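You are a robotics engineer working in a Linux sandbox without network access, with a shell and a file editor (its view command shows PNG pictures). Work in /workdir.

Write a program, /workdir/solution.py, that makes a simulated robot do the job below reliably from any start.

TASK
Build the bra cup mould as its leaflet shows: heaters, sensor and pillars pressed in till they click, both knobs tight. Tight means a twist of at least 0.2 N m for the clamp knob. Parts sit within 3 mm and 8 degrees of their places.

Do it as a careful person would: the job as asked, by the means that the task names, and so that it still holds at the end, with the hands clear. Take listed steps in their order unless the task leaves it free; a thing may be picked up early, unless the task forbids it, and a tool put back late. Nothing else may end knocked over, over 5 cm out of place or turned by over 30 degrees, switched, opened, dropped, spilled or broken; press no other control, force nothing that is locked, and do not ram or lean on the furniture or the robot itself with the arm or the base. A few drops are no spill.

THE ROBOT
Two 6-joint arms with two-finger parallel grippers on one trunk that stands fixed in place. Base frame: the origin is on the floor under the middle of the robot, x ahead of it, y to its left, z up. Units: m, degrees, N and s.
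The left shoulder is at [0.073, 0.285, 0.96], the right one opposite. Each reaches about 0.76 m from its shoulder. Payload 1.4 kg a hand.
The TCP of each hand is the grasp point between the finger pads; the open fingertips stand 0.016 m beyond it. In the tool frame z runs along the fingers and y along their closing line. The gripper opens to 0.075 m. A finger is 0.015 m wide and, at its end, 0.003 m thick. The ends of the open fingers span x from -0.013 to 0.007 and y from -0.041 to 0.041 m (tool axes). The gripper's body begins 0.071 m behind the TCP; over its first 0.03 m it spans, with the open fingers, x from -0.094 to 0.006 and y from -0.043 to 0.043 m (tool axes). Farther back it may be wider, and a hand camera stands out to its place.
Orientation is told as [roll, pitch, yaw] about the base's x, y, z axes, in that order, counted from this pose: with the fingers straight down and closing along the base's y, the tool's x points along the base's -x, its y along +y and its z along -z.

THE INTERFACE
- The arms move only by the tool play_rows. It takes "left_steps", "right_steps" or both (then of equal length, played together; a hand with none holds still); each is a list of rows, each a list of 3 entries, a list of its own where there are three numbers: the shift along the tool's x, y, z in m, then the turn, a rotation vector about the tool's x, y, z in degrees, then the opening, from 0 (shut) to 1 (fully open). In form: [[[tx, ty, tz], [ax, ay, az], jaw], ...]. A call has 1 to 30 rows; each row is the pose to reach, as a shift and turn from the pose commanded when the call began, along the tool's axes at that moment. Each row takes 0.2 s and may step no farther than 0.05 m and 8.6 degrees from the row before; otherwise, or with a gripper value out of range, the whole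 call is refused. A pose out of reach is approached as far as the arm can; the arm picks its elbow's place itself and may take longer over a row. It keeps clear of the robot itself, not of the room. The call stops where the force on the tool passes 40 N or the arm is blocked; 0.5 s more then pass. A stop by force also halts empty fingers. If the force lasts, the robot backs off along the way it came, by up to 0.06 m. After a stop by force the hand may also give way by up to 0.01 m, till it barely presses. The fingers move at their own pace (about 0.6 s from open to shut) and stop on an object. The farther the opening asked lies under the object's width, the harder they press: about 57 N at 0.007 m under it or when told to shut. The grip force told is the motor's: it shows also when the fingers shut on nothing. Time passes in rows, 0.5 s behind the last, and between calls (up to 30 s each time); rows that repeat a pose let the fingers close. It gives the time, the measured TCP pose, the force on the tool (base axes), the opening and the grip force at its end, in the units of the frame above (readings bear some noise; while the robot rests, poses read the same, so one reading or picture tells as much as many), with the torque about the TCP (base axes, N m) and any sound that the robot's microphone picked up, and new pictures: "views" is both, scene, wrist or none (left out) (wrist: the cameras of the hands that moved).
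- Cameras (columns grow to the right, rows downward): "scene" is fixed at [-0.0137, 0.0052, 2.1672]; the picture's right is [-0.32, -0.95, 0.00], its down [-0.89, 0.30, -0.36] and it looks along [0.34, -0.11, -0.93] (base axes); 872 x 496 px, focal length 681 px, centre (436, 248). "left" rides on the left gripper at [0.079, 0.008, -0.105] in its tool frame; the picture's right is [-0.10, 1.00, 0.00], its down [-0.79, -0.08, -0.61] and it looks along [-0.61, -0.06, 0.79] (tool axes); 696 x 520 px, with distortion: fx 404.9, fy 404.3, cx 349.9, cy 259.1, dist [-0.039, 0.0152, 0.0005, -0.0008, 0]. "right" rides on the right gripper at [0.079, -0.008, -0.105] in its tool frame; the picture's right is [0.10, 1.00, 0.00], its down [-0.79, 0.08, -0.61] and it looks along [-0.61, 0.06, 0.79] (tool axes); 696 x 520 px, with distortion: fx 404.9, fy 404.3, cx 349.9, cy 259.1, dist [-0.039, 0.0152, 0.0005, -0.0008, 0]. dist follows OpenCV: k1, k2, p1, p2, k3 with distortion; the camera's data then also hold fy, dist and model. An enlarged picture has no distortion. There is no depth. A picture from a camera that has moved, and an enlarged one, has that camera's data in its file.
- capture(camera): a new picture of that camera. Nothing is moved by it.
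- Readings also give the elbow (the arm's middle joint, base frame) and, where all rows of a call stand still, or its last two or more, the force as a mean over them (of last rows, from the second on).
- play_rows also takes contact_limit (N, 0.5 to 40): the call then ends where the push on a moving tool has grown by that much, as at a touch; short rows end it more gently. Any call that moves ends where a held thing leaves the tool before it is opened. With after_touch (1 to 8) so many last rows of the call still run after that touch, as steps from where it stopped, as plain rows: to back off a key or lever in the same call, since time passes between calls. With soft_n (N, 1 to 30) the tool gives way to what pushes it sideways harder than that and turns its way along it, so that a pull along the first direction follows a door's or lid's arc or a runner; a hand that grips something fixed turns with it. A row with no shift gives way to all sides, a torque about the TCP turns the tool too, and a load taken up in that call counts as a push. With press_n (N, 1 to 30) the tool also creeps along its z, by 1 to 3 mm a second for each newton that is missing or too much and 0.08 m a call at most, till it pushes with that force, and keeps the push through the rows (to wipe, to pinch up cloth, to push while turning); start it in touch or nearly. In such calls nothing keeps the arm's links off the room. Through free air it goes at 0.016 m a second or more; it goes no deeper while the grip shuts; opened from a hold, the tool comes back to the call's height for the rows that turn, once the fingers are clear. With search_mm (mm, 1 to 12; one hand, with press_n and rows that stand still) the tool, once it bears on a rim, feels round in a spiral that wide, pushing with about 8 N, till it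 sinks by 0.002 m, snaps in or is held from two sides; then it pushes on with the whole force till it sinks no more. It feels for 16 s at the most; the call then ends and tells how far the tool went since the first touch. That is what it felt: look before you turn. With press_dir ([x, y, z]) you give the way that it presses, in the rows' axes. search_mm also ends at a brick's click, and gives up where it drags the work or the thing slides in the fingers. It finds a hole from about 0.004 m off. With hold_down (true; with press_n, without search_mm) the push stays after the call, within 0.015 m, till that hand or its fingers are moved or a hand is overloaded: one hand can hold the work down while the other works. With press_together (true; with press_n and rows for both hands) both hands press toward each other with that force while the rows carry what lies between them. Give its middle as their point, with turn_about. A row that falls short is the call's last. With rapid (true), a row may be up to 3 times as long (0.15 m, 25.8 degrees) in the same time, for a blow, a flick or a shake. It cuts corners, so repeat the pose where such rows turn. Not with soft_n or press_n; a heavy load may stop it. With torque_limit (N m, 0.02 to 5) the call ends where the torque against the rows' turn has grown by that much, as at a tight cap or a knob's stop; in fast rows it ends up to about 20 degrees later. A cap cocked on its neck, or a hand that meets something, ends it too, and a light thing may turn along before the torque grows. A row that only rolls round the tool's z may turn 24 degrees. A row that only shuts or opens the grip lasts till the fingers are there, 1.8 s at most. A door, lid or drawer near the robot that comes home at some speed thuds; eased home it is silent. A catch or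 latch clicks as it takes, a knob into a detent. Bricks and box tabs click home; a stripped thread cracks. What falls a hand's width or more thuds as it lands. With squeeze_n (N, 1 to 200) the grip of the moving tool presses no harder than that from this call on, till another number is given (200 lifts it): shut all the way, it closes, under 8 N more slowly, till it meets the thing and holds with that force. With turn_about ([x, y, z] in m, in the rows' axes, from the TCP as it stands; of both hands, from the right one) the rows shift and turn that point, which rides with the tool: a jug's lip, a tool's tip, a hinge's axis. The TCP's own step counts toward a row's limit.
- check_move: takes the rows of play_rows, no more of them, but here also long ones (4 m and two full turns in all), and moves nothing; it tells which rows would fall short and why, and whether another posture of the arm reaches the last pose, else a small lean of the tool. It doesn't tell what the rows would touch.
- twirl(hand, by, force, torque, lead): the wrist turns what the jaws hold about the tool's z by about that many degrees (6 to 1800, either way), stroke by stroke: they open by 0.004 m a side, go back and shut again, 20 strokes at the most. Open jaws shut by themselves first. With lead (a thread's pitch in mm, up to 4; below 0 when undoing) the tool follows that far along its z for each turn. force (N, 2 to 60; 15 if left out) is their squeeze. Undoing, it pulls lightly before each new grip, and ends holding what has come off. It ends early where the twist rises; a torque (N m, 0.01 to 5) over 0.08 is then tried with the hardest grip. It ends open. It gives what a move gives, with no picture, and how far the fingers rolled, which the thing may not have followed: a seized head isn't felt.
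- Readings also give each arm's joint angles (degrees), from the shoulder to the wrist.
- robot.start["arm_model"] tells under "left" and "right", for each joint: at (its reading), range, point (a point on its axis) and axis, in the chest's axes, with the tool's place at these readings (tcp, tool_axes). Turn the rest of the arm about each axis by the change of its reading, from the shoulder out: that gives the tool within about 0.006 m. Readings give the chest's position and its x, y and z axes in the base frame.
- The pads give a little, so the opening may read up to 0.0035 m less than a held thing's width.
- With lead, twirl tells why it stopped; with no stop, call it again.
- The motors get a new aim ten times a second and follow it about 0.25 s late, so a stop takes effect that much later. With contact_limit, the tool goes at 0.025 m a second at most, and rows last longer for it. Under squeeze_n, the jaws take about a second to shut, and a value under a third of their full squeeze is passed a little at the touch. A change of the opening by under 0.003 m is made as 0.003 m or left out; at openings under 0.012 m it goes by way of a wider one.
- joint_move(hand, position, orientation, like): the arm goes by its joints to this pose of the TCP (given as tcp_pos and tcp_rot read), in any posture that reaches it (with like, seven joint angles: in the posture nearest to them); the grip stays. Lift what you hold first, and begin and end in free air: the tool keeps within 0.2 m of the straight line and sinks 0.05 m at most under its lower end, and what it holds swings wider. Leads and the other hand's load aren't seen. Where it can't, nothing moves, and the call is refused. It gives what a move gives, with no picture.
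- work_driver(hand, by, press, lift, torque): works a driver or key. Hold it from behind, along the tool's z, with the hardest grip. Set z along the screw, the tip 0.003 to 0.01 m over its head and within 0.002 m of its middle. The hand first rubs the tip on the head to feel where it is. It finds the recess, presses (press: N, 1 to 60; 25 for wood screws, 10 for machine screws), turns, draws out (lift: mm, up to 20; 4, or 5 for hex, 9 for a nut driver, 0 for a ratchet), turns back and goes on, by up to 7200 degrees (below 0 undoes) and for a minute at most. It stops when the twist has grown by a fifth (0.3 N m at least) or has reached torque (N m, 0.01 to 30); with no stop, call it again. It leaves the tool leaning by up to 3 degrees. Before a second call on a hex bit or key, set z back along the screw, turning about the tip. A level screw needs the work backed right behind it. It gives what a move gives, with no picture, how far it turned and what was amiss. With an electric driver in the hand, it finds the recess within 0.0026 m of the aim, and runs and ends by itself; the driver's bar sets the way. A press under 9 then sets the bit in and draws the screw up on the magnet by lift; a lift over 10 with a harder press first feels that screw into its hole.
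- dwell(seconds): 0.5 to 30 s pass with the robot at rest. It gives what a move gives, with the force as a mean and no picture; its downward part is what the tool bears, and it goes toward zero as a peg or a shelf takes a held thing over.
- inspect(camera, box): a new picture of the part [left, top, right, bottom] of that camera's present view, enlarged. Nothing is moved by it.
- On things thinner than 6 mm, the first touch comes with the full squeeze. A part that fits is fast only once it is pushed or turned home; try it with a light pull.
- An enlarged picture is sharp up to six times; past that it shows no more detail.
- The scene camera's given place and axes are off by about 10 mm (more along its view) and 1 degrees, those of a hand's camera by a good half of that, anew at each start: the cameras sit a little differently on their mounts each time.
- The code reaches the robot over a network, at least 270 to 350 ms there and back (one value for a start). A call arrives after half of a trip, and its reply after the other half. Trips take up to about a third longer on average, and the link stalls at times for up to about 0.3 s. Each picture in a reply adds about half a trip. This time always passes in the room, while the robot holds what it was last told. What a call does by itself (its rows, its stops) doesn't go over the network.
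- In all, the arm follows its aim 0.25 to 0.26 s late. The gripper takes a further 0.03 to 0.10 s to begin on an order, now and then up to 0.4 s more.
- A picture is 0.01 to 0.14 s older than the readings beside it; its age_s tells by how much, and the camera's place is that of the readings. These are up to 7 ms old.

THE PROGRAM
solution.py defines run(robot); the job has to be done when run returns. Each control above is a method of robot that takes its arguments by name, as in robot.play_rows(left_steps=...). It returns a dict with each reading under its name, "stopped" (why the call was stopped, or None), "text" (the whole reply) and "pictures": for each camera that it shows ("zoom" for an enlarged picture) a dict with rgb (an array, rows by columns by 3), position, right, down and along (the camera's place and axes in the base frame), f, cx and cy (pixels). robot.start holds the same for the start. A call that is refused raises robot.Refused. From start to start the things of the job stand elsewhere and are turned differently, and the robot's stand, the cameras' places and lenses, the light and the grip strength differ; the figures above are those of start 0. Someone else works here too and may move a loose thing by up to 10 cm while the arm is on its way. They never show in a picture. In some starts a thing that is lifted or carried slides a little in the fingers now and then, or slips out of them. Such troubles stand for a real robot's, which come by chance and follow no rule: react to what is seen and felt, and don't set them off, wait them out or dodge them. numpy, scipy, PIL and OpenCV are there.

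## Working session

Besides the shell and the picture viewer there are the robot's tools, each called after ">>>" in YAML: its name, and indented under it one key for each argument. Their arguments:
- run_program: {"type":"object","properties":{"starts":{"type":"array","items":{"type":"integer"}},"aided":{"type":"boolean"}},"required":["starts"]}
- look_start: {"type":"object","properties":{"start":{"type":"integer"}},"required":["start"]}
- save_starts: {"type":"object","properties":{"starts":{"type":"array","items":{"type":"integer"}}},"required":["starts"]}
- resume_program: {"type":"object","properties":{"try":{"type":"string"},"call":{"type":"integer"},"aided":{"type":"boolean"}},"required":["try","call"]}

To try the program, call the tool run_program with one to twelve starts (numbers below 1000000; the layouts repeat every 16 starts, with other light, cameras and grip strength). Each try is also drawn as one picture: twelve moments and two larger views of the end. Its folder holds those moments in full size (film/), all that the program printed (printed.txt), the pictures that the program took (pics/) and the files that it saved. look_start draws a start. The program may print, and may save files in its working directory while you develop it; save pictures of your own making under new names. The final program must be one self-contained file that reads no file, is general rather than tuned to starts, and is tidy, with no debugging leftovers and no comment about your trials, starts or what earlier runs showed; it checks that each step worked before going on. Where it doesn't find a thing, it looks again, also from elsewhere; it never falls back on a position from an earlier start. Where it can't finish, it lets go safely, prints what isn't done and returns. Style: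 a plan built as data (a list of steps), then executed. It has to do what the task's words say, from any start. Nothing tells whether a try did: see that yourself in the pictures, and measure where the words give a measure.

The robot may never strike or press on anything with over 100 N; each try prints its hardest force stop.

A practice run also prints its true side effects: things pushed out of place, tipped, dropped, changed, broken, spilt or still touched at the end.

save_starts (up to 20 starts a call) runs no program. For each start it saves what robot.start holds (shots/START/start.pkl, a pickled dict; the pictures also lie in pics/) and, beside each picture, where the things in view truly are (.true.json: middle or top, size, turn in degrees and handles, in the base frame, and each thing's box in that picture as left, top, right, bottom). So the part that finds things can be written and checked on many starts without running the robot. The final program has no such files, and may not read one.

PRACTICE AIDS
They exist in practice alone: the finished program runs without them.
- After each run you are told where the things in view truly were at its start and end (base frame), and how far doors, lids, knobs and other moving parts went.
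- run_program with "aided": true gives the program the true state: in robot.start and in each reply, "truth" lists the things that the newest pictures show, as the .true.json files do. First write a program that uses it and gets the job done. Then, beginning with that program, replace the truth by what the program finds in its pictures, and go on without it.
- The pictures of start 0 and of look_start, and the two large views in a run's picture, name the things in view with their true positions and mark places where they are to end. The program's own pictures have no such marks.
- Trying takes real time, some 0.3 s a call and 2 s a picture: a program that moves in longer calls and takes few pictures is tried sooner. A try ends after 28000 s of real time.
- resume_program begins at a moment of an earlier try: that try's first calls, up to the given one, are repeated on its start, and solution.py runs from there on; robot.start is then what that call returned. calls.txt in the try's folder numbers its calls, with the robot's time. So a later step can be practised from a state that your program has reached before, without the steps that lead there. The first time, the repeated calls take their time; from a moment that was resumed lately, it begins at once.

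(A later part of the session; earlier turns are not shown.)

```bash
cd /workdir; cat dev/src/80_handling.py
```

```text
# ------------------------------------------------------------------ taking and putting

PECKS = np.array([(0, 0)] * 3 + [(radius * np.cos(2.4 * k), radius * np.sin(2.4 * k))
                                 for k, radius in enumerate(np.linspace(0.7, 3.2, 21))]) * MM


def approach(bench, leg):
    """Look, and plan anew where needed, till a hand stands right before the thing; give the leg."""
    thing, pictures = leg.thing, []
    for _ in range(5):
        arm, tool = leg.arm, thing.pose @ leg.spin @ leg.grasp.pose
        before = arm.reach(tool @ BACK)
        if pictures:
            bench.travel(arm, [before], leg.grasp.opening)
            pictures.append(bench.look(arm))
        else:
            pictures.append(bench.view(arm, thing.middle, 0.17 + thing.kind.size, like=before))
        if not bench.recheck(thing, pictures):
            thing.lost = True
            raise Trouble(f"the {thing.kind.name} is not where it was")
        tools = thing.pose @ thing.kind.spins @ leg.grasp.pose
        changes = np.linalg.norm(difference(tools, tool) * np.repeat([1, 0.03], 3), axis=1)
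        nearest = changes.argmin()
        if changes[nearest] > 6 * MM or not np.isfinite(room_costs(bench, arm, thing, leg.grasp, tools[nearest, None], 0.0, 0.0)[0]):
            leg = plan_carry(bench, [thing], leg.goals)
            if leg is None:
                raise Trouble(f"no grasp takes the {thing.kind.name} to its place")
        else:
            leg.spin = thing.kind.spins[nearest]
            if len(pictures) > 1:
                return leg
    raise Trouble(f"the {thing.kind.name} does not show plainly")


def seize(leg):
    """Close the fingers on a thing that lies before the hand."""
    thing, arm, grasp = leg.thing, leg.arm, leg.grasp
    tool = thing.pose @ leg.spin @ grasp.pose
    near_table = lowest(arm, arm.solve(tool), hand_balls(arm, grasp.opening)) < TABLE + 3 * MM
    arm.settle(tool @ shift(z=-0.025), 2.5 * MM)
    arm.line(raised(tool, -0.5 * MM * near_table), 0.006, learn=not near_table)
    if arm.miss(tool) > 2 * MM:
        arm.line(raised(tool, -0.5 * MM * near_table), learn=False)
    off = difference(inverse(arm.tool) @ tool @ inverse(grasp.pose), inverse(grasp.pose))
    log("seize", thing.kind.name, arm.side, "miss", mm(difference(inverse(tool) @ arm.tool, np.eye(4))), "tilt", round(np.arccos(-tool[2, 2]) / DEG))  # dev
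    arm.grasp = grasp
    if arm.miss(tool) > 7 * MM:
        thing.lost = True
        raise Trouble(f"the hand does not get to the {thing.kind.name}")
    width = arm.grip(0, squeeze_n=thing.kind.squeeze if grasp.firm else 15)
    if abs(width - grasp.width + 1 * MM) > 3.5 * MM if grasp.firm else width < 4 * MM:
        thing.lost = True
        raise Trouble(f"the fingers missed the {thing.kind.name}")
    arm.held, arm.grasp = thing, replace(grasp, pose=inverse(moved(inverse(grasp.pose), off * [1, 0, 1, 0, 1, 0])), width=width)


def holds(arm):
    return arm.held is not None and arm.width > 0.45 * min(arm.grasp.width, 16 * MM)


def check_hold(arm):
    if not holds(arm):
        raise Trouble(f"the {arm.held.kind.name} has slipped out")


def held_pose(arm):
    return arm.tool @ inverse(arm.grasp.pose)


def lift(arm):
    thing, arm.loaded = arm.held, True
    height = sunk_depth(thing) + HOVER
    thing.host, thing.placed = None, False
    arm.line(raised(arm.tool, height), 0.006)
    check_hold(arm)


def sight_held(arm, picture):
    """Correct the held thing's pose in the hand by a picture; where it has slid, seek it farther off."""
    kind, tool, start = arm.held.kind, arm.tool, held_pose(arm)
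    shape, picture = (SPRING_SHADOW, picture.blue_things()) if kind is SPRING else (kind.shape, picture)
    pads = tool @ shift(z=8 * MM) @ rot("y", -34 * DEG)
    slack, mask = ([2, 0.7, 0.5], [0.5, 1, 0.5]) if kind.small else ([3, 2, 3], [3, 3, 3]), None
    leans, depths, rolls = np.arange(-30, 31, 5 if kind is DIE else 3), np.arange(-8, 9, 4), np.arange(-18, 19, 6) if kind is DIE else [0]
    end_on = kind.small and abs(start[:3, 2] @ pads[:3, 2]) > 0.85
    if end_on or kind is SPRING:
        # A coil, or a part seen from its end, shows neither its lean nor its depth.
        slack, leans, depths = ([2, 0.7, 0.05], [0.05] * 3), [0], [0]
    if end_on and kind is not SPRING:
        mask = box((-0.03, 0), (-0.03, 0.03), (-0.022, -0.02)).at(pose(start[:3, 3] + kind.length * start[:3, 2], pads[:3, :3]))

    def fitted(T):
        twists = freedom(*slack, pads[:3, :3])
        twists[:3, 3:] = np.cross(twists[3:, 3:].T, T[:3, 3] - pads[:3, 3]).T
        return fit_outline([picture], shape, T, twists, (3 if kind.small else 6) * MM, mask)

    fit = fitted(start)
    if fit.support < 0.65:
        x, y, z = np.multiply(grid(rolls, leans, rolls), DEG)
        poses = pads @ rot("x", x) @ rot("y", y) @ rot("z", z) @ inverse(pads) @ start
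        offsets = np.stack(grid(np.arange(-8, 9, 2), [0], depths), 1) * MM @ pads[:3, :3].T
        rival = max((fitted(T) for _, T in search_outline([picture], shape, poses, offsets, 2 * MM, 5)), key=lambda fit: fit.merit)
        fit = rival if rival.support > max(fit.support + 0.15, 0.6) and rival.merit > fit.merit else fit
    log("held", kind.name, round(fit.support, 2), fit.count, mm(difference(inverse(tool) @ fit.pose, inverse(arm.grasp.pose))))  # dev
    if fit.support > 0.45:
        arm.grasp = replace(arm.grasp, pose=inverse(fit.pose) @ tool)


def lookout(bench, arm, place):
    """A posture over a place; a pin is held a little aside there, so that it does not hide its hole."""
    over = place.tool(arm.grasp, place.depth + HOVER)
    if place.host and arm.held.kind in SNAPS:
        q = arm.solve(over @ shift(y=np.array([-0.014, 0.014])))
        q = q[arm.room(q) > DEG]
        gaps = clearance(arm, q, bench.obstacles(arm), laden_balls(arm, arm.width))
        if np.any(gaps > 5 * MM):
            return q[gaps.argmax()]
    return arm.reach(over)


def take_aim(bench, arm, place):
    """Look at the held thing and at its seat."""
    check_hold(arm)
    picture = bench.look(arm)
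    sight_held(arm, picture)
    if place.host and not bench.place_host(place.host, picture, arm.held.kind.shape.solids.at(held_pose(arm))):
        place.host.lost = True
        raise Trouble(f"the {place.host.kind.name} is not where it was")


def bring(bench, arm, place):
    """Carry the held thing to just over a place; give that place, spun to suit the hand."""
    thing = arm.held
    for attempt in range(4):
        costs = room_costs(bench, arm, thing, arm.grasp, place.pose @ thing.kind.spins @ arm.grasp.pose, place.depth, 0.0)
        if attempt and np.isfinite(costs[0]) and arm.miss(place.tool(arm.grasp, place.depth + HOVER)) < 22 * MM:
            return place
        if not np.isfinite(costs.min()):
            break
        place = place.spun(thing.kind.spins[costs.argmin()])
        bench.travel(arm, [lookout(bench, arm, place)])
        if arm.grasp.firm:
            take_aim(bench, arm, place)
    raise Trouble(f"the {thing.kind.name} can not be brought to its place as it is held")


def height_over(arm, place):
    """How far the held thing still is over its place."""
    return held_pose(arm)[2, 3] - place.pose[2, 3]


def insert(bench, arm, place):
    """Peck with the held thing round its seat till it goes in.

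    A picture leaves the seat's distance in doubt. The height at which a peck meets the rim settles it.
    """
    drift, touches = np.zeros(2), []
    for count, offset in enumerate(PECKS):
        if count % 8 == 7:
            arm.line(arm.base @ forward(lookout(bench, arm, place)))
            take_aim(bench, arm, place)
        mouth = raised(place.pose, place.depth)
        if count % 8 == 7 or not count:
            arm.line(raised(mouth, 14 * MM) @ arm.grasp.pose)
        if touches:
            sight = mouth[:3, 3] - (mouth @ arm.grasp.pose @ arm.mount)[:3, 3]
            sight = np.r_[sight[:2] * 0.7 * arm.held.kind.round / min(sight[2], -0.05), 1.0]
            mouth = shift(*sight * np.clip(np.percentile(touches[-6:], 70) - mouth[2, 3], -3 * MM, 3 * MM)) @ mouth
        aim = shift(*offset - drift) @ mouth @ arm.grasp.pose
        arm.line(raised(aim, 7 * MM), learn=not count)
        for depths, forces, least in (([-3, 0, 3, 4], [0, 0, 1, 3], 2.0 * MM), ([7, 10, 10], [4, 7, 8], min(0.55 * place.depth, 4.3 * MM))):
            arm.push([raised(aim, -depth * MM) for depth in depths], np.outer(forces, -Z))
            check_hold(arm)
            off = (held_pose(arm) - mouth)[:3, 3]
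            log("peck", count, (off / MM).round(1), "drift", (drift / MM).round(1))  # dev
            if -off[2] < least:
                break
        else:
            return
        touches.append(held_pose(arm)[2, 3])
        drift = np.clip(drift + (off[:2] - offset) / min(count + 3, 6), -4 * MM, 4 * MM)
        arm.push(between(arm.tool, raised(arm.tool, 7 * MM - off[2]), 2), np.zeros((2, 3)))
    raise Trouble(f"the {arm.held.kind.name} does not find its seat")


def lower(arm, place, force):
    """Take the held thing straight down to its place, and lean on it there."""
    height = max(height_over(arm, place), 0.0) + 1.5 * MM
    count = int(height / (4 * MM)) + 1
    poses = between(arm.tool, raised(arm.tool, -height), count)
    arm.push(np.r_[poses, poses[-1:]], np.outer(np.full(count + 1, force), -Z))


def lay(arm, place):
    """Take the held thing down to the table without leaning on it, for that would set it rolling."""
    arm.line(place.tool(arm.grasp, 8 * MM))
    for _ in range(3):
        arm.line(raised(arm.tool, 0.5 * MM - height_over(arm, place)), 0.004, learn=False)
        if height_over(arm, place) < 2.5 * MM:
            break


def press(arm, forces):
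    """Push down in ever harder pulses till something clicks; tell whether it did.

    A hard push takes the command so far from the tool that the robot may call it a block and end it.
    """
    for force in forces:
        if "snap" not in arm.heard:
            pulse = np.r_[np.linspace(7, force, 4), force, np.linspace(force, 4, 4)]
            with contextlib.suppress(Trouble):
                arm.push([arm.tool] * len(pulse), np.outer(pulse, -Z))
            log("press", force, arm.heard, arm.reply["stopped"], (arm.tool[:3, 3] / MM).round(1))  # dev
    return "snap" in arm.heard


def release(bench, arm, place=None):
    """Open the fingers and draw the hand back."""
    thing = arm.held
    arm.relax()
    if thing:
        bench.set_pose(thing, place.pose if place else held_pose(arm))
        thing.host = place and place.host
    arm.held = None
    arm.grip(arm.grasp.opening, squeeze_n=200)
    arm.line(arm.tool @ BACK, 0.008)


def put(bench, arm, place, for_good=False):
    """Bring the held thing to a place and leave it there; a pin that is to stay is pressed in."""
    thing = arm.held
    place = bring(bench, arm, place)
    arm.heard = ""
    try:
        if place.host:
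            insert(bench, arm, place)
            lower(arm, place, 4.0)
        else:
            lay(arm, place)
    except Trouble:
        if "snap" not in arm.heard:
            arm.line(raised(arm.tool, max(0.0, place.depth + HOVER - height_over(arm, place))))
            raise
    if place.host is bench.mould:
        thing.done = thing.kind in SNAPS and press(arm, (12, 18, 23, 27) * for_good)
        thing.placed = for_good or thing.done
    log("put", thing.kind.name, "height", round(height_over(arm, place) / MM, 1), "heard", arm.heard)  # dev
    release(bench, arm, place)


def carry(bench, leg):
    """Do a first leg, or a better one once the thing shows plainly; tell whether it ended at a goal."""
    leg = approach(bench, leg)
    seize(leg)
    lift(leg.arm)
    put(bench, leg.arm, leg.place, leg.last)
    return leg.last or leg.thing.done


def set_down(bench, arm):
    """Put the held thing down somewhere safe: as it rests, or else just as it is held."""
    thing = arm.held
    sight_held(arm, bench.look(arm))
    places = free_places(bench, thing)
    resting = len(places)
    turned = pose([0, 0, 0], held_pose(arm)[:3, :3])
    drop = -apply(turned @ arm.grasp.pose, laden_balls(arm, arm.grasp.opening)[:, :3])[:, 2].min() + 4 * MM
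    spots = np.unique([(place.pose @ shift(z=thing.kind.middle))[:2, 3].round(3) for place in places if not place.host], axis=0)
    places += [Place(shift(*spot, TABLE + drop) @ rot("z", heading * DEG) @ turned, cost=6.0)
               for spot in spots for heading in range(0, 360, 30)]
    tools = np.array([place.pose @ thing.kind.spins @ arm.grasp.pose for place in places])
    costs = reach_costs(arm, tools, np.array([[place.depth] for place in places])).min(1) + [place.cost for place in places]
    for k in np.argsort(costs + bench.chance.uniform(0, 1, len(costs)))[:np.isfinite(costs).sum()]:
        if np.isfinite(room_costs(bench, arm, thing, arm.grasp, tools[k], places[k].depth).min()):
            put(bench, arm, places[k])
            thing.lost = k >= resting
            return
    raise Trouble(f"there is no room to put the {thing.kind.name} down")


def press_home(bench, thing):
    """Press a pin that stands in its hole with the shut fingertips; tell whether it clicked."""
    top = thing.pose @ shift(z=thing.kind.length)
    options = []
    for arm, lean in itertools.product(bench.arms, range(-30, 51, 10)):
        tips = Grasp(tool_axes(0, lean * DEG) @ shift(-1.5 * MM - 5 * MM * np.sign(lean), 0, -16 * MM), 0.0, 0.0)
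        tools = top @ thing.kind.spins @ tips.pose
        costs = room_costs(bench, arm, thing, tips, tools, 5 * MM) + bench.chance.uniform(0, 0.3)
        options.append((costs.min(), arm, tools[costs.argmin()]))
    cost, arm, tool = min(options, key=lambda option: option[0])
    if not np.isfinite(cost):
        raise Trouble(f"no hand gets at the {thing.kind.name} to press it")
    tool = inverse(thing.pose) @ tool
    bench.travel(arm, [arm.reach(raised(thing.pose @ tool, 27 * MM))], 0.0)
    bench.place_host(bench.mould, bench.look(arm))
    tool = thing.pose @ tool
    arm.heard = ""
    arm.line(raised(tool, 12 * MM))
    arm.settle(raised(tool, 5 * MM))
    arm.push([raised(tool, 2 * MM), tool], np.outer([1, 4], -Z))
    clicked = press(arm, (16, 24, 30, 36))
    log("pressed", thing.kind.name, clicked, mm(difference(arm.tool, tool)))  # dev
    arm.relax()
    arm.line(raised(tool, 27 * MM))
    return clicked
```

```bash
cd /workdir; cat dev/src/85_knobs.py dev/src/90_plan.py dev/devtail.py dev/exp20.py dev/build.py dev/off.py
```

```text
# ------------------------------------------------------------------ turning the knobs


PITCH = 1.25 * MM
TIGHT = 0.3  # by how much the twist has to grow, in N m


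def swing(bench, arm, knob, grasp):
    """The tool's poses, seen from a knob, through which a grasp has room to turn it clockwise."""
    tools = rot("z", -np.arange(0, 720, 6) * DEG) @ grasp.pose
    q = arm.solve(flat(knob.pose, FRAME_TOP) @ tools)
    balls = hand_balls(arm, grasp.opening)
    free = arm.room(q) > 6 * DEG
    free[free] = clearance(arm, q[free], bench.obstacles(arm, [knob]), balls[balls[:, 2] < -0.01]) > 3 * MM
    runs = np.split(np.arange(len(q)), np.flatnonzero(np.diff(free)) + 1)
    return tools[max((run for run in runs if free[run[0]]), key=len, default=[])]


def plan_strokes(bench, knob):
    """The arm and grasp that turn a knob best, and the tool's poses of one stroke."""
    options = []
    for arm, grasp in itertools.product(bench.arms, KNOB.grasps):
        tools = swing(bench, arm, knob, grasp)[1:-1]
        tools = tools[max(0, len(tools) - 24) // 2:][:24]
        if len(tools) > 3:
            cost = room_costs(bench, arm, knob, grasp, knob.pose @ tools[None, len(tools) // 2], 0.0)[0]
            options.append((cost + grasp.cost + 60 / len(tools) + bench.chance.uniform(0, 0.3), arm, grasp, tools))
    if not options or not np.isfinite(min(option[0] for option in options)):
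        raise Trouble("no hand has room to turn the knob")
    return min(options, key=lambda option: option[0])[1:]


def knob_gap(bench, arm, knob):
    """Look how far a knob still is over the frame."""
    picture = bench.look(arm)
    bench.place_host(bench.mould, picture)
    fit = fit_outline([picture], KNOB.shape, knob.pose, freedom([0.7, 0.7, 2], [0.1] * 3), 3 * MM, bench.solids([knob, bench.mould]))
    if fit.support > 0.45:
        knob.pose = raised(knob.pose, fit.pose[2, 3] - knob.pose[2, 3])
    log("knob", round(fit.support, 2), round((inverse(bench.mould.pose) @ knob.pose)[2, 3] / MM, 1))  # dev
    return (inverse(bench.mould.pose) @ knob.pose)[2, 3] - (FRAME_TOP - PLATE_TOP)


def tighten(bench, knob):
    """Turn a knob stroke by stroke till it is down and tight; the squeeze limits the twist."""
    arm, grasp, tools = plan_strokes(bench, knob)
    middle, turns = len(tools) // 2, (len(tools) - 1) * 6 / 360
    arm.grasp = grasp
    bench.travel(arm, [arm.reach(knob.pose @ tools[middle] @ BACK)], grasp.opening)
    gap = knob_gap(bench, arm, knob)
    arm.line(knob.pose @ tools[middle], 0.008)
    twists, squeeze = [], 30
    for stroke in range(int(12 / turns)):
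        arm.follow(arm.reach(knob.pose @ tools[len(tools) if stroke else middle::-1]), learn=False)
        if abs(arm.grip(0, squeeze_n=squeeze) - grasp.width) > 6 * MM:
            raise Trouble("the fingers missed the knob")
        arm.push(knob.pose @ tools, np.outer(np.full(len(tools), 2), -Z))
        twists.append(arm.reply[arm.side + "_torque"][2])
        log("stroke", stroke, arm.side, len(tools), squeeze, arm.width, twists[-1], arm.heard)  # dev
        arm.grip(grasp.opening)
        advance = np.clip(gap, 0, turns * PITCH)
        knob.pose, gap = raised(knob.pose, -advance), gap - advance
        grown = np.array(twists[-2:]) - min(np.median(twists), 0.15)
        tight = stroke > 0 and grown.min() > TIGHT
        if tight or stroke % 8 == 7:
            gap = knob_gap(bench, arm, knob)
        if tight and gap < 3.5 * MM:
            break
        if stroke > 0 and 0.5 * TIGHT < grown.min() and grown[-1] <= TIGHT:
            squeeze += 8
    arm.follow(arm.reach(knob.pose @ tools[:middle - 1:-1]), learn=False)
    arm.line(arm.tool @ BACK, 0.008)
    return tight and gap < 3.5 * MM
# ------------------------------------------------------------------ the job


def get_ready(bench):
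    """Find the plate, and by it learn each arm's errors and where the leaflet and the table stand."""
    for arm in bench.arms[::-1]:
        arm.resync()
        bench.fold(arm)
    if not bench.mould:
        bench.find_plate(bench.arms[0])
    bench.find_leaflet([picture for arm in bench.arms for picture in bench.calibrate(arm)])


def candidates(bench, kind):
    """The parts of a kind that may be taken next, first those on the plate; a missing one is looked for."""
    for _ in range(2):
        things = bench.loose(kind)
        astray = [thing for thing in things if np.all(np.abs(apply(inverse(bench.mould.pose), thing.middle[None])[0, :2]) < [0.08, 0.138])]
        if things:
            return astray or [thing for thing in things if thing.merit > SURE] or things
        bench.search(kind, bench.mould.middle)
    raise Trouble(f"no {kind.name} is in sight")


def seat_choices(bench, kind):
    """The free seats of a kind in the mould: the farthest alone, then all."""
    seats = sorted(bench.seats(bench.mould, kind), key=lambda seat: -np.linalg.norm((seat.pose - bench.arms[0].base)[:2, 3]))
    return [seats[:1], seats][:len(seats)]


def shows_seated(bench, thing, picture):
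    """Whether a picture shows a part in its seat; where it shows a little off, that is noted."""
    with bench.supposing([thing]):
        seat = inverse(bench.mould.pose) @ thing.pose
        bench.place_host(bench.mould, picture, thing.solids)
    thing.pose, others = bench.mould.pose @ seat, bench.solids([thing])
    if thing.kind is SPRING:
        points = apply(thing.pose, np.outer(np.linspace(0.006, 0.04, 12), Z)) + 0.009 * unit((picture.eye - thing.middle) * [1, 1, 0])
        pixels = picture.project(points)
        pixels = pixels[picture.sees(pixels) & ~(others + picture.screen).hide(points, picture.eye)]
        log("sits", "spring", len(pixels), picture.sample(picture.blueness, pixels[None]).mean() if len(pixels) else 0)  # dev
        return len(pixels) > 4 and picture.sample(picture.blueness, pixels[None]).mean() > 0.5
    twists = freedom([1, 1, 4], [1, 1, 0.1]) if thing.kind.small else freedom([2, 2, 3], [3, 3, 1])
    fit = fit_outline([picture], thing.kind.shape, thing.pose, twists, 5 * MM, others)
    off = (fit.pose - thing.pose)[:3, :] @ [0, 0, thing.kind.length / 2, 1]
    tilt = angle_between(fit.pose[:3, 2], thing.pose[:3, 2])
    log("sits", thing.kind.name, round(fit.support, 2), fit.count, (off / MM).round(1), round(tilt / DEG, 1))  # dev
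    return (fit.support > 0.5 and fit.count > 12 and np.linalg.norm(off[:2]) < 3 * MM and off[2] < (7 if thing.kind.small else 3) * MM
            and tilt < (2 if thing.kind is FRAME else 5) * DEG)


def sits_well(bench, thing):
    """Look whether a part sits in its seat: from where the hand is, then from elsewhere."""
    arm = bench.nearest_arm(thing.middle)
    for attempt in range(4):
        near = not attempt and not bench.folded(arm) and thing.kind is not FRAME
        picture = bench.look(arm) if near else bench.view(arm, thing.middle, 0.14 + thing.kind.size + 0.03 * attempt, attempt / 2)
        if shows_seated(bench, thing, picture):
            return True
    return False


def fit_part(bench, kind, count):
    """Fit parts of a kind to the mould till so many are done."""
    while bench.fitted(kind) < count:
        thing = next((thing for thing in bench.loose(kind) if thing.placed), None)
        thing = thing or move(bench, candidates(bench, kind), lambda: seat_choices(bench, kind))
        if thing.done:
            continue
        if not sits_well(bench, thing):
            thing.placed, thing.host, thing.lost = False, None, True
            raise Trouble(f"the {kind.name} is not in its seat")
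        thing.done = press_home(bench, thing) if kind in SNAPS else tighten(bench, thing) if kind is KNOB else True
        if not thing.done:
            thing.placed = bench.chance.random() < 0.5
            raise Trouble(f"the {kind.name} is not home")
    if count == kind.count:
        bench.things = [thing for thing in bench.things if thing not in bench.loose(kind)]


def withdraw(bench, arm):
    """Open a hand that is close to something, and draw it back the freest way."""
    opening = max(arm.grasp.opening if arm.grasp else 0.0, arm.opening)
    balls, solids = hand_balls(arm, opening), bench.obstacles(arm)
    arm.relax()
    if clearance(arm, arm.joints[None], solids, balls)[0] < 0.015 or lowest(arm, arm.joints, balls) < TABLE + 0.03:
        arm.grip(opening, squeeze_n=200)
        q = arm.solve(np.array([arm.tool @ BACK, raised(arm.tool, 0.05), raised(arm.tool @ shift(z=-0.02), 0.02)]))
        q = q[arm.room(q) > 0]
        if len(q):
            arm.line(arm.base @ forward(q[np.minimum(clearance(arm, q, solids, balls), 0.008).argmax()]), 0.008)


def free_hands(bench):
    """Leave both hands empty and clear of the work."""
    for arm in bench.arms:
        if holds(arm):
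            set_down(bench, arm)
        elif arm.held:
            arm.held.pose, arm.held.lost, arm.held = flat(held_pose(arm), TABLE), True, None
        withdraw(bench, arm)


def recover(bench):
    """After a trouble, free the hands and look for what has gone astray."""
    free_hands(bench)
    for thing in [thing for thing in bench.things if thing.lost]:
        if thing.kind not in PARTS:
            bench.locate(thing)
            continue
        bench.things.remove(thing)
        if bench.missing(thing.kind) > 0:
            bench.search(thing.kind, thing.middle)


def fold_arms(bench):
    for arm in bench.arms:
        bench.fold(arm)


@dataclass
class Step:
    name: str
    action: callable
    arguments: tuple = ()
    tries: int = 8


PLAN = [Step("find the plate", get_ready, tries=3),
        Step("find the parts", Bench.survey, tries=3),
        Step("fetch the parts that lie out of the way", fetch_strays),
        *(Step(f"fit {kind.name} {number} of {kind.count}", fit_part, (kind, number))
          for kind in PARTS for number in range(1, kind.count + 1)),
        Step("take the hands clear", fold_arms)]


def attempt(bench, step):
    """Do a step, and try again after a trouble; tell whether it was done."""
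    for number in range(step.tries):
        try:
            if number:
                recover(bench)
            step.action(bench, *step.arguments)
            return True
        except Trouble as trouble:
            print(f"{step.name}: {trouble}")
            note_trouble(bench, step, trouble)  # dev
    return False


def run(robot):
    bench = Bench(robot)
    for number, step in enumerate(PLAN):
        if not attempt(bench, step):
            for ending in (free_hands, fold_arms):
                with contextlib.suppress(Trouble):
                    ending(bench)
            print("Not done:", ", ".join(step.name for step in PLAN[number:]))
            return
    print("The mould is built.")
# ---- development aids (never in the final program)
import pickle, os, time, sys, traceback
np.set_printoptions(precision=2, suppress=True, linewidth=200)
def watchdog(seconds):
    import threading, signal
    def bark():
        time.sleep(seconds); print('WATCHDOG', flush=True); os.kill(os.getpid(), signal.SIGINT); time.sleep(10); os._exit(3)
    threading.Thread(target=bark, daemon=True).start()
class Tap:
    """counts and logs calls"""
    def __init__(s, robot, n=0):
        s.robot, s.n, s.start, s.Refused = robot, n, robot.start, robot.Refused
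        s.truth = robot.start.get('truth'); s.f = open('log.txt', 'a'); s.t0=time.time()
    def __getattr__(s, name):
        def call(**k):
            r = getattr(s.robot, name)(**k); s.n += 1
            if r.get('truth'): s.truth = r['truth']
            h = k.get('hand') or ('left' if 'left_steps' in k else 'right')
            if 'time' in r:
                extra = ' | '.join(l for l in r['text'].split('\n') if not l.startswith(('left_', 'right_', 'chest', 'time', 'stops so far', 'truth')) and 'joints allow a turn' not in l)[:400]
                s.f.write(f"   #{s.n} t{r['time']} {name} {h[0]} n{len(k.get(h+'_steps',[]))} p{r[h+'_tcp_pos']} F{r[h+'_wrist_force']} w{r[h+'_width']} g{r[h+'_grasp_force']} {extra}\n")
            else: s.f.write(f"   #{s.n} {name} {k}\n")
            s.f.flush()
            return r
        return call
def log(*a):
    with open('log.txt', 'a') as f: print(*a, file=f)
def mm(twist): return (np.asarray(twist) / np.repeat([MM, DEG], 3)).round(1)
class _P(pickle.Pickler):
    def persistent_id(s, o):
        if isinstance(o, Tap): return 'robot'
        if isinstance(o, type) and globals().get(o.__name__) is o and o.__module__==__name__: return 'g:' + o.__name__
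        if type(o).__name__ == 'Kind': return 'g:' + next(k for k, v in globals().items() if v is o)
def dump(obj, name):
    with open(name, 'wb') as f: _P(f).dump(obj)
def undump(name, robot=None):
    class U(pickle.Unpickler):
        def persistent_load(s, i): return robot if i == 'robot' else globals()[i[2:]]
    return U(open(name, 'rb')).load()
def checkpoint(bench, tap):
    dump(bench, f'cp{tap.n}.pkl'); log('CHECKPOINT', tap.n)
def keep(picture, name):
    dump((cv2.imencode('.jpg', picture.rgb, [1, 96])[1], picture.f, picture.centre, picture.place, picture.screen), name + '.pic')
def unkeep(name):
    j, f, c, place, screen = undump(name)
    return Picture(cv2.imdecode(j, 1), f, c, place).cover(screen)
def overlay(picture, items, name, scale=1, crop=None):
    im = cv2.resize(picture.rgb, None, fx=scale, fy=scale, interpolation=cv2.INTER_CUBIC); allp=[]
    for shape, T in items:
        px = shape.trace(picture, T)[1]; allp.append(px)
        for u in px: cv2.circle(im, tuple(int(v) for v in ((u + 0.5) * scale - 0.5) * 8), 4, (0, 255, 0), -1, cv2.LINE_AA, 3)
    if crop:
        c=np.concatenate(allp); c=((c.min(0)+c.max(0))/2*scale).astype(int); a=np.maximum(c-crop,0); im=im[a[1]:a[1]+2*crop,a[0]:a[0]+2*crop]
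    cv2.imwrite(name, im[..., ::-1])

cv2.setNumThreads(1)
def rss():
    import resource
    return resource.getrusage(resource.RUSAGE_SELF).ru_maxrss // 1024
def profiled(f):
    def g(robot):
        import cProfile, pstats
        p = cProfile.Profile(time.process_time)
        try: return p.runcall(f, robot)
        finally: pstats.Stats(p, stream=open('prof.txt', 'w')).sort_stats('cumtime').print_stats(45)
    return g

def upgrade(B):
    if hasattr(B, 'fixtures'):
        f = B.fixtures; B.leaflet = Solids(f.poses[3:], f.halves[3:], f.rounds[3:]); del B.fixtures
        B.front = (inverse(B.mould.pose) @ B.table)[0, 3] - LEAFLET_SETBACK; B.table = B.mould.pose; B.left_end = 0.5
        for thing in B.loose(FRAME) + B.loose(DIE): B.left_end = max(B.left_end, apply(inverse(B.table), skin(thing.solids))[:, 1].max())
    if not hasattr(B, 'rack_home'):
        B.rack_home = B.loose(RACK)[0].pose if B.loose(RACK) else None
        for t in B.things:
            if t.kind.small and not t.host: t.pose = rested(t.kind, t.pose)
    return B

def note_trouble(B, step, e):
    tap = B.arms[0].robot
    log('TROUBLE', tap.n, step.name, ':', e, '@', '>'.join(f.name for f in traceback.extract_tb(e.__traceback__)[1:])); dump(B, f'end{tap.n}.pkl')
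    B.troubles = getattr(B, 'troubles', 0) + 1
    if B.troubles > MAX_TROUBLES: print('TOO MANY'); raise SystemExit
MAX_TROUBLES = 24
def go(B, tap, first=0, last=99, tries=5):
    skip = None
    for step in PLAN[first:last]:
        if step.action is fit_part and (B.fitted(step.arguments[0]) >= step.arguments[1] or step.arguments[0] is skip): continue
        log('STEP', step.name, tap.n, 'cpu', round(time.process_time()), 'wall', round(time.time() - tap.t0))
        try: ok = attempt(B, replace(step, tries=min(step.tries, tries)))
        except Exception:
            log('CRASH', traceback.format_exc()); print('CRASH', traceback.format_exc()[-300:]); dump(B, f'end{tap.n}.pkl'); ok = False
        if not ok:
            print('FAILED', step.name); log('FAILED', step.name)
            if step.action is not fit_part and step.action is not fetch_strays: return False
            skip = step.arguments[0] if step.arguments else None
            try: recover(B)
            except Exception: log('NO RECOVERY', traceback.format_exc()[-400:])
        checkpoint(B, tap)
    print('END', tap.n, 'cpu', round(time.process_time()), 'MB', rss()); return True
def run(robot):
    watchdog(5400)
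    tap = Tap(robot)
    go(Bench(tap), tap)
import sys,glob
parts=[open(f).read().strip('\n') for f in sorted(glob.glob('/workdir/dev/src/*.py'))]
text='\n\n\n'.join(parts)+'\n'
open('/workdir/dev/core.py','w').write(text)
if len(sys.argv)>1: text+='\n\n'+open('/workdir/dev/devtail.py').read()+'\n\n'+open(sys.argv[1]).read()
open('/workdir/solution.py','w').write(text)
print(len(text.splitlines()),'lines')
import sys,glob; sys.path[:0]=['/workdir','/workdir/dev']
import solution; from pic import *
solution.log=lambda *a:None
def load(run,n=None):
    fs=sorted(glob.glob(f'/workdir/runs/{run}/cp*.pkl'),key=lambda f:int(f.split('/cp')[-1][:-4]))
    return upgrade(undump(f'/workdir/runs/{run}/'+(f'cp{n}.pkl' if isinstance(n,int) else n) if n else fs[-1]))
def sides(run): return {int(l.split()[0][1:]):l.split("'")[3] for l in open(f'/workdir/runs/{run}/log.txt') if ' capture ' in l}
def P(run,n): return unkeep(f'/workdir/runs/{run}/p{n}.pic')
def marked(p,items,others=None):
    im=p.rgb.copy()
    for shape,T in items:
        pts,px,n,sg=shape.trace(p,T,others)
        if len(px)<2: continue
        gap,st=p.edges(px,n,sg,2.0)
        for v,g,s in zip(px,gap,st): cv2.circle(im,tuple(int(x) for x in v*8),9,(0,255,0) if abs(g)<1 and s>0.6*EDGE else (255,0,255),-1,cv2.LINE_AA,3)
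    return im
```

```bash
cd /workdir; for s in 0 1 2 4 5 6 13; do echo "== $s"; grep -E "^(TROUBLE|FAILED|CRASH)" runs/046_start$s/log.txt | cut -c1-190; done; cat dev/tr.py dev/pk.py dev/sum.py dev/held.py dev/crop.py dev/v.py
```

```text
== 0
TROUBLE 272 fetch the parts that lie out of the way : the sensor is not where it was @ fetch_strays>move_aside>move>carry>approach
TROUBLE 281 fetch the parts that lie out of the way : the sensor is not where it was @ fetch_strays>move_aside>move>carry>approach
TROUBLE 404 fit heater 4 of 4 : the heater is not where it was @ fit_part>move>carry>approach
TROUBLE 496 fit heater 4 of 4 : the heater is not where it was @ fit_part>move>carry>approach
TROUBLE 505 fit heater 4 of 4 : the heater is not where it was @ fit_part>move>carry>approach
TROUBLE 590 fit heater 4 of 4 : the heater is not where it was @ fit_part>move>carry>approach
TROUBLE 672 fit heater 4 of 4 : the heater is not where it was @ fit_part>move>carry>approach
FAILED fit heater 4 of 4
TROUBLE 776 fit sensor 1 of 1 : the sensor is not where it was @ fit_part>move>carry>approach
TROUBLE 966 fit pillar 4 of 4 : the pillar does not find its seat @ fit_part>move>carry>put>insert
TROUBLE 1059 fit pillar 4 of 4 : the pillar is not where it was @ fit_part>move>carry>approach
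TROUBLE 1063 fit pillar 4 of 4 : the rack can not be shifted out of the way @ fit_part>move>make_room>shift_rack
TROUBLE 1065 fit pillar 4 of 4 : the rack can not be shifted out of the way @ fit_part>move>make_room>shift_rack
TROUBLE 1067 fit pillar 4 of 4 : the rack can not be shifted out of the way @ fit_part>move>make_room>shift_rack
FAILED fit pillar 4 of 4
TROUBLE 1072 fit die 1 of 2 : the die is not where it was @ fit_part>move>carry>approach
TROUBLE 1089 fit die 1 of 2 : the die can not be brought to its place as it is held @ fit_part>move>carry>put>bring
== 1
TROUBLE 120 fetch the parts that lie out of the way : no grasp takes a die to its place @ fetch_strays>move_aside>move>make_room>move_aside>move>make_room
TROUBLE 122 fetch the parts that lie out of the way : no grasp takes a die to its place @ fetch_strays>move_aside>move>make_room>move_aside>move>make_room
TROUBLE 124 fetch the parts that lie out of the way : no grasp takes a die to its place @ fetch_strays>move_aside>move>make_room>move_aside>move>make_room
TROUBLE 126 fetch the parts that lie out of the way : no grasp takes a die to its place @ fetch_strays>move_aside>move>make_room>move_aside>move>make_room
TROUBLE 221 fit heater 1 of 4 : the left arm was stopped: stopped in row 3 (left hand): the arm was blocked; the commanded pose is now the measured one @ fit_part>move>carry>put>insert>push>
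TROUBLE 225 fit heater 1 of 4 : the left arm was stopped: stopped in row 11 (left hand): the held thing left the tool; the commanded pose is now the measured one @ recover>free_hands>set_dow
TROUBLE 350 fit heater 1 of 4 : the plate is not where it was @ fit_part>move>carry>put>bring>take_aim
TROUBLE 458 fit heater 1 of 4 : the heater does not find its seat @ fit_part>move>carry>put>insert
TROUBLE 478 fit heater 1 of 4 : the heater is not where it was @ fit_part>move>carry>approach
FAILED fit heater 1 of 4
TROUBLE 562 fit sensor 1 of 1 : the sensor is not where it was @ fit_part>move>carry>approach
TROUBLE 573 fit sensor 1 of 1 : the sensor is not where it was @ fit_part>move>carry>approach
TROUBLE 585 fit sensor 1 of 1 : the sensor is not where it was @ fit_part>move>carry>approach
TROUBLE 597 fit sensor 1 of 1 : the sensor is not where it was @ fit_part>move>carry>approach
TROUBLE 643 fit pillar 1 of 4 : the plate is not where it was @ fit_part>move>carry>put>bring>take_aim
TROUBLE 674 fit pillar 1 of 4 : the plate is not where it was @ fit_part>move>carry>put>bring>take_aim
TROUBLE 703 fit pillar 1 of 4 : the plate is not where it was @ fit_part>move>carry>put>bring>take_aim
TROUBLE 756 fit pillar 1 of 4 : the plate is not where it was @ fit_part>move>carry>put>insert>take_aim
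TROUBLE 787 fit pillar 1 of 4 : the plate is not where it was @ fit_part>move>carry>put>bring>take_aim
FAILED fit pillar 1 of 4
TROUBLE 894 fit spring 1 of 4 : the spring is not in its seat @ fit_part
TROUBLE 1001 fit spring 1 of 4 : the spring is not in its seat @ fit_part
TROUBLE 1017 fit spring 1 of 4 : the spring is not where it was @ fit_part>move>carry>approach
TROUBLE 1025 fit spring 1 of 4 : the left arm refused a move: it found no way there; nothing moved @ fit_part>move>carry>approach>view>travel>steer>resync>call
TROUBLE 1027 fit spring 1 of 4 : the left arm refused a move: it found no way there; nothing moved @ fit_part>move>carry>approach>view>travel>steer>resync>call
FAILED fit spring 1 of 4
TROUBLE 1029 fit frame 1 of 1 : the left arm refused a move: it found no way there; nothing moved @ fit_part>move>carry>approach>view>travel>steer>resync>call
TROUBLE 1031 fit frame 1 of 1 : the left arm refused a move: it found no way there; nothing moved @ fit_part>move>carry>approach>view>travel>steer>resync>call
== 2
TROUBLE 278 fit heater 1 of 4 : the heater does not find its seat @ fit_part>move>carry>put>insert
TROUBLE 543 fit pillar 1 of 4 : the plate is not where it was @ fit_part>move>carry>put>bring>take_aim
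TROUBLE 859 fit spring 3 of 4 : the spring can not be brought to its place as it is held @ fit_part>move>carry>put>bring
TROUBLE 943 fit spring 4 of 4 : the right arm was stopped: stopped in row 5 (right hand): the held thing left the tool; the commanded pose is now the measured one @ fit_part>move>carry>put>b
TROUBLE 1007 fit spring 4 of 4 : the spring is not where it was @ fit_part>move>carry>approach
TROUBLE 1078 fit spring 4 of 4 : the spring is not where it was @ fit_part>move>carry>approach
TROUBLE 1088 fit spring 4 of 4 : the spring is not where it was @ fit_part>move>carry>approach
TROUBLE 1097 fit spring 4 of 4 : the spring is not where it was @ fit_part>move>carry>approach
FAILED fit spring 4 of 4
TROUBLE 1232 fit frame 1 of 1 : the plate is not where it was @ fit_part>move>carry>put>bring>take_aim
TROUBLE 1260 fit frame 1 of 1 : the plate is not where it was @ fit_part>move>carry>put>bring>take_aim
TROUBLE 1287 fit frame 1 of 1 : the plate is not where it was @ fit_part>move>carry>put>bring>take_aim
TROUBLE 1312 fit frame 1 of 1 : the plate is not where it was @ fit_part>move>carry>put>bring>take_aim
== 4
TROUBLE 155 fit heater 1 of 4 : the heater can not be brought to its place as it is held @ fit_part>move>carry>put>bring
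TROUBLE 238 fit heater 3 of 4 : the heater is not where it was @ fit_part>move>carry>approach
TROUBLE 338 fit heater 3 of 4 : the heater does not find its seat @ fit_part>move>carry>put>insert
TROUBLE 376 fit heater 4 of 4 : no grasp takes a die to its place @ fit_part>move>make_room>move_aside>move>make_room
TROUBLE 378 fit heater 4 of 4 : no grasp takes a die to its place @ fit_part>move>make_room>move_aside>move>make_room
TROUBLE 380 fit heater 4 of 4 : no grasp takes a die to its place @ fit_part>move>make_room>move_aside>move>make_room
TROUBLE 382 fit heater 4 of 4 : no grasp takes a die to its place @ fit_part>move>make_room>move_aside>move>make_room
TROUBLE 384 fit heater 4 of 4 : no grasp takes a die to its place @ fit_part>move>make_room>move_aside>move>make_room
FAILED fit heater 4 of 4
TROUBLE 408 fit sensor 1 of 1 : the sensor is not where it was @ fit_part>move>carry>approach
TROUBLE 452 fit pillar 1 of 4 : the plate is not where it was @ fit_part>move>carry>put>bring>take_aim
TROUBLE 496 fit pillar 1 of 4 : the right arm was stopped: stopped in row 3 (right hand): the arm was blocked; the commanded pose is now the measured one @ fit_part>move>carry>put>insert>pus
TROUBLE 528 fit pillar 1 of 4 : the right arm was stopped: stopped in row 4 (right hand): the arm was blocked; the commanded pose is now the measured one @ fit_part>move>carry>put>insert>pus
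TROUBLE 554 fit pillar 1 of 4 : the plate is not where it was @ fit_part>move>carry>put>bring>take_aim
TROUBLE 601 fit pillar 1 of 4 : the right arm was stopped: stopped in row 4 (right hand): the arm was blocked; the commanded pose is now the measured one @ fit_part>move>carry>put>insert>pus
FAILED fit pillar 1 of 4
TROUBLE 658 fit die 2 of 2 : the die can not be brought to its place as it is held @ fit_part>move>carry>put>bring
TROUBLE 765 fit die 2 of 2 : the die does not find its seat @ fit_part>move>carry>put>insert
TROUBLE 842 fit spring 1 of 4 : the spring is not in its seat @ fit_part
TROUBLE 928 fit spring 1 of 4 : the spring is not where it was @ fit_part>move>carry>approach
TROUBLE 960 fit spring 1 of 4 : the spring is not in its seat @ fit_part
TROUBLE 1052 fit spring 1 of 4 : the spring is not where it was @ fit_part>move>carry>approach
TROUBLE 1166 fit spring 1 of 4 : the spring is not in its seat @ fit_part
FAILED fit spring 1 of 4
TROUBLE 1291 fit knob 1 of 2 : the knob does not find its seat @ fit_part>move>carry>put>insert
== 5
TROUBLE 502 fit pillar 3 of 4 : the pillar does not find its seat @ fit_part>move>carry>put>insert
TROUBLE 517 fit pillar 3 of 4 : the pillar is not where it was @ fit_part>move>carry>approach
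TROUBLE 525 fit pillar 3 of 4 : the pillar is not where it was @ fit_part>move>carry>approach
TROUBLE 640 fit pillar 3 of 4 : the pillar does not find its seat @ fit_part>move>carry>put>insert
TROUBLE 729 fit pillar 4 of 4 : the pillar is not where it was @ fit_part>move>carry>approach
TROUBLE 739 fit pillar 4 of 4 : the pillar is not where it was @ fit_part>move>carry>approach
TROUBLE 747 fit pillar 4 of 4 : the pillar is not where it was @ fit_part>move>carry>approach
TROUBLE 757 fit pillar 4 of 4 : the pillar is not where it was @ fit_part>move>carry>approach
TROUBLE 768 fit pillar 4 of 4 : the pillar is not where it was @ fit_part>move>carry>approach
FAILED fit pillar 4 of 4
TROUBLE 796 fit die 2 of 2 : the right arm finds no free way @ fit_part>move>carry>approach>travel>steer
TROUBLE 797 fit die 2 of 2 : the right arm was stopped: out of reach @ recover>free_hands>withdraw>relax>send
TROUBLE 798 fit die 2 of 2 : the right arm was stopped: out of reach @ recover>free_hands>withdraw>relax>send
TROUBLE 799 fit die 2 of 2 : the right arm was stopped: out of reach @ recover>free_hands>withdraw>relax>send
TROUBLE 800 fit die 2 of 2 : the right arm was stopped: out of reach @ recover>free_hands>withdraw>relax>send
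FAILED fit die 2 of 2
TROUBLE 869 fit spring 4 of 4 : the spring is not where it was @ fit_part>move>carry>approach
TROUBLE 902 fit spring 4 of 4 : the spring is not in its seat @ fit_part
TROUBLE 1015 fit spring 4 of 4 : the spring is not where it was @ fit_part>move>carry>approach
TROUBLE 1021 fit spring 4 of 4 : the spring is not where it was @ fit_part>move>carry>approach
TROUBLE 1047 fit spring 4 of 4 : the spring is not where it was @ fit_part>move>carry>approach
FAILED fit spring 4 of 4
TROUBLE 1060 fit frame 1 of 1 : the frame is not where it was @ fit_part>move>carry>approach
TROUBLE 1088 fit frame 1 of 1 : the frame is not where it was @ fit_part>move>carry>approach
TROUBLE 1100 fit frame 1 of 1 : the left arm finds no free way @ fit_part>move>carry>put>bring>travel>steer
TROUBLE 1165 fit frame 1 of 1 : the left arm was stopped: out of reach @ fit_part>move>carry>put>bring>travel>steer>follow>send
TROUBLE 1191 fit frame 1 of 1 : the plate is not where it was @ fit_part>move>carry>put>bring>take_aim
FAILED fit frame 1 of 1
== 6
TROUBLE 650 fit frame 1 of 1 : the left arm was stopped: stopped in row 4 (left hand): the held thing left the tool; the commanded pose is now the measured one @ fit_part>move>carry>lift>lin
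TROUBLE 666 fit frame 1 of 1 : the plate is not where it was @ fit_part>move>carry>put>bring>take_aim
TROUBLE 686 fit frame 1 of 1 : the frame is not where it was @ fit_part>move>carry>approach
TROUBLE 703 fit frame 1 of 1 : the plate is not where it was @ fit_part>move>carry>put>bring>take_aim
TROUBLE 714 fit frame 1 of 1 : the frame can not be brought to its place as it is held @ recover>free_hands>set_down>put>bring
FAILED fit frame 1 of 1
TROUBLE 892 fit knob 1 of 2 : the right arm was stopped: stopped in row 10 (right hand): the held thing left the tool; the commanded pose is now the measured one @ fit_part>tighten>push>foll
TROUBLE 905 fit knob 1 of 2 : the right arm was stopped: stopped in row 4 (right hand): the held thing left the tool; the commanded pose is now the measured one @ fit_part>tighten>push>follo
TROUBLE 918 fit knob 1 of 2 : the right arm was stopped: stopped in row 5 (right hand): the held thing left the tool; the commanded pose is now the measured one @ fit_part>tighten>push>follo
TROUBLE 930 fit knob 1 of 2 : the right arm was stopped: stopped in row 14 (right hand): the held thing left the tool; the commanded pose is now the measured one @ fit_part>tighten>push>foll
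TROUBLE 948 fit knob 1 of 2 : the right arm was stopped: stopped in row 16 (right hand): the held thing left the tool; the commanded pose is now the measured one @ fit_part>tighten>push>foll
FAILED fit knob 1 of 2
== 13
TROUBLE 155 fit heater 1 of 4 : the heater is not where it was @ fit_part>move>carry>approach
TROUBLE 552 fit pillar 4 of 4 : the right arm was stopped: stopped in row 7 (right hand): the held thing left the tool; the commanded pose is now the measured one @ fit_part>move>carry>lift>
TROUBLE 557 fit pillar 4 of 4 : no grasp takes a pillar to its place @ fit_part>move>make_room
TROUBLE 559 fit pillar 4 of 4 : no grasp takes a pillar to its place @ fit_part>move>make_room
TROUBLE 561 fit pillar 4 of 4 : no grasp takes a pillar to its place @ fit_part>move>make_room
TROUBLE 563 fit pillar 4 of 4 : no grasp takes a pillar to its place @ fit_part>move>make_room
FAILED fit pillar 4 of 4
TROUBLE 600 fit die 2 of 2 : the die can not be brought to its place as it is held @ fit_part>move>carry>put>bring
TROUBLE 740 fit frame 1 of 1 : the plate is not where it was @ fit_part>move>carry>put>bring>take_aim
TROUBLE 751 fit frame 1 of 1 : the frame can not be brought to its place as it is held @ recover>free_hands>set_down>put>bring
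TROUBLE 761 fit frame 1 of 1 : the frame can not be brought to its place as it is held @ recover>free_hands>set_down>put>bring
TROUBLE 772 fit frame 1 of 1 : the frame can not be brought to its place as it is held @ recover>free_hands>set_down>put>bring
TROUBLE 782 fit frame 1 of 1 : the frame can not be brought to its place as it is held @ recover>free_hands>set_down>put>bring
FAILED fit frame 1 of 1
TROUBLE 923 fit knob 1 of 2 : the right arm was stopped: stopped in row 16 (right hand): the held thing left the tool; the commanded pose is now the measured one @ fit_part>tighten>push>foll
TROUBLE 933 fit knob 1 of 2 : the frame can not be brought to its place as it is held @ recover>free_hands>set_down>put>bring
TROUBLE 969 fit knob 1 of 2 : the right arm was stopped: stopped in row 16 (right hand): the held thing left the tool; the commanded pose is now the measured one @ fit_part>tighten>push>foll
TROUBLE 983 fit knob 1 of 2 : the right arm was stopped: stopped in row 5 (right hand): the held thing left the tool; the commanded pose is now the measured one @ fit_part>tighten>push>follo
TROUBLE 1007 fit knob 1 of 2 : the right arm was stopped: stopped in row 17 (right hand): the held thing left the tool; the commanded pose is now the measured one @ fit_part>tighten>push>fol
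FAILED fit knob 1 of 2
"""dev/tr.py RUN k [before] [after]: the log round the k-th trouble (all troubles listed without k)"""
import sys,re
L=open(f'/workdir/runs/{sys.argv[1]}/log.txt').read().split('\n')
ix=[i for i,l in enumerate(L) if l.startswith('TROUBLE')]
def c(l):
    l=re.sub(r'np\.\w+|array|[][(),\']','',l); l=l.replace('; the commanded pose is now the measured one','').replace('play_rows ','').replace('{camera: ','').replace('}','')
    return re.sub(r' +',' ',l).replace('. ',' ')[:int(sys.argv[5]) if len(sys.argv)>5 else 170]
if len(sys.argv)<3:
    for k,i in enumerate(ix): print(k,c(L[i])[8:60],'@',L[i].split('@')[-1][-50:])
else:
    i=ix[int(sys.argv[2])]; b=int(sys.argv[3]) if len(sys.argv)>3 else 12; a=int(sys.argv[4]) if len(sys.argv)>4 else 0
    last=''
    for l in L[i-b:i+a+1]:
        if l.startswith('plan') and last.startswith('plan'): continue
        print(c(l)); last=l
"""pecks between two call numbers, compactly"""
import sys,re
n=0;o=[]
for l in open(f'/workdir/runs/{sys.argv[1]}/log.txt'):
    if l.startswith('   #'): n=int(l.split()[0][1:]); F=re.search(r'F\[(.*?)\]',l); F=F and F[1].replace(', ',' '); continue
    if int(sys.argv[2])<=n<=int(sys.argv[3]):
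        v=re.findall(r'-?\d+\.?\d*',l)
        if l.startswith('peck'): o.append(f'{v[0]}:({v[1]},{v[2]},{v[3]})'+(f'F[{F}]' if len(sys.argv)>4 else ''))
        elif l.startswith(('held','host')): o.append('\n#'+str(n)+' '+l[:4]+' '+' '.join(v)+' ')
print(' '.join(o))
"""one line per carry: dev/sum.py RUN [from] [to]"""
import sys,re
L=open(f'/workdir/runs/{sys.argv[1]}/log.txt').read().split('\n'); a,b=(int(v) for v in (sys.argv[2:4] or (0,99999)))
out='';n=0;pk=[]
def nums(l): return [float(v) for v in re.findall(r'-?\d+\.?\d*',l)]
def flush():
    global out,pk
    if pk: out+=f' pecks {pk[-1][0]:.0f}'; pk=[]
for l in L:
    if l.startswith('   #'): n=int(l.split()[0][1:]); continue
    if not a<=n<=b: continue
    w=l.split()
    if not w: continue
    if w[0]=='peck': pk.append(nums(l)); continue
    flush()
    if w[0]=='seize': out+=f'\n#{n} {w[1]} {w[2][0]} tilt{w[-1]}'
    elif w[0]=='held': v=nums(l); out+=f' H{v[0]}'+(f'({max(map(abs,v[2:5])):.0f}mm,{max(map(abs,v[5:8])):.0f}d)' if max(map(abs,v[2:8]))>2.5 else '')
    elif w[0]=='host' and out and 'put' not in out.split('\n')[-1]: v=nums(l); out+=f' h{v[0]}'+(f'({max(map(abs,v[2:5])):.0f}mm)' if max(map(abs,v[2:5]))>3 else '')
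    elif w[0]=='press': out+=f' p{w[1]}'
    elif w[0]=='put': out+=f' put{w[3]} {" ".join(w[5:])}'
    elif w[0] in('pressed','sits','drag','stray','locate'): out+=' | '+re.sub(r'[][ ]+',' ',l)[:34]
    elif w[0]=='TROUBLE': out+=f' !!{n} '+l.split(' : ')[1].split('@')[0].replace('the commanded pose is now the measured one','')[-45:]
flush(); print(out)
import sys; sys.path[:0]=['/workdir/dev']
from off import *
run=sys.argv[1]; L=open(f'/workdir/runs/{run}/log.txt').readlines()
ns=[int(l.split()[0][1:]) for l,m in zip(L,L[1:]) if m.startswith(sys.argv[2])]
print(ns); k=[int(v) for v in sys.argv[4:]] or range(len(ns))
sheet([(str(ns[i]),P(run,ns[i]).rgb) for i in k],3,scale=float(sys.argv[3]))
"""dev/crop.py RUN x y z half n...: crops round a world point (mm) from pictures; n may be 'all' or a-b"""
import sys; sys.path[:0]=['/workdir/dev']
from off import *
import os
run=sys.argv[1]; pt=np.array(sys.argv[2:5],float)*MM; half=float(sys.argv[5])*MM; ns=[]
for a in sys.argv[6:]:
    ns+=[n for n in range(int(a.split('-')[0]),int(a.split('-')[-1])+1) if os.path.exists(f'/workdir/runs/{run}/p{n}.pic')]
ims=[]
for n in ns:
    p=P(run,n); u=p.project(pt[None])[0]
    if not p.sees(u[None])[0] or (pt-p.eye)@p.place[:3,2]<.03 or not p.clear[int(u[1]),int(u[0])] and len(ns)>8: continue
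    k=110/(half/p.pixel_size(pt)); M=np.array([[k,0,110-k*u[0]],[0,k,110-k*u[1]]])
    ims.append((str(n),cv2.warpAffine(p.rgb,M,(220,220),flags=cv2.INTER_CUBIC)))
sheet(ims[:24],8)
import sys; sys.path[:0]=['/workdir/dev']
from off import *
run=sys.argv[1]
sheet([(n,P(run,int(n)).rgb) for n in sys.argv[3:]],3,scale=float(sys.argv[2]))
```

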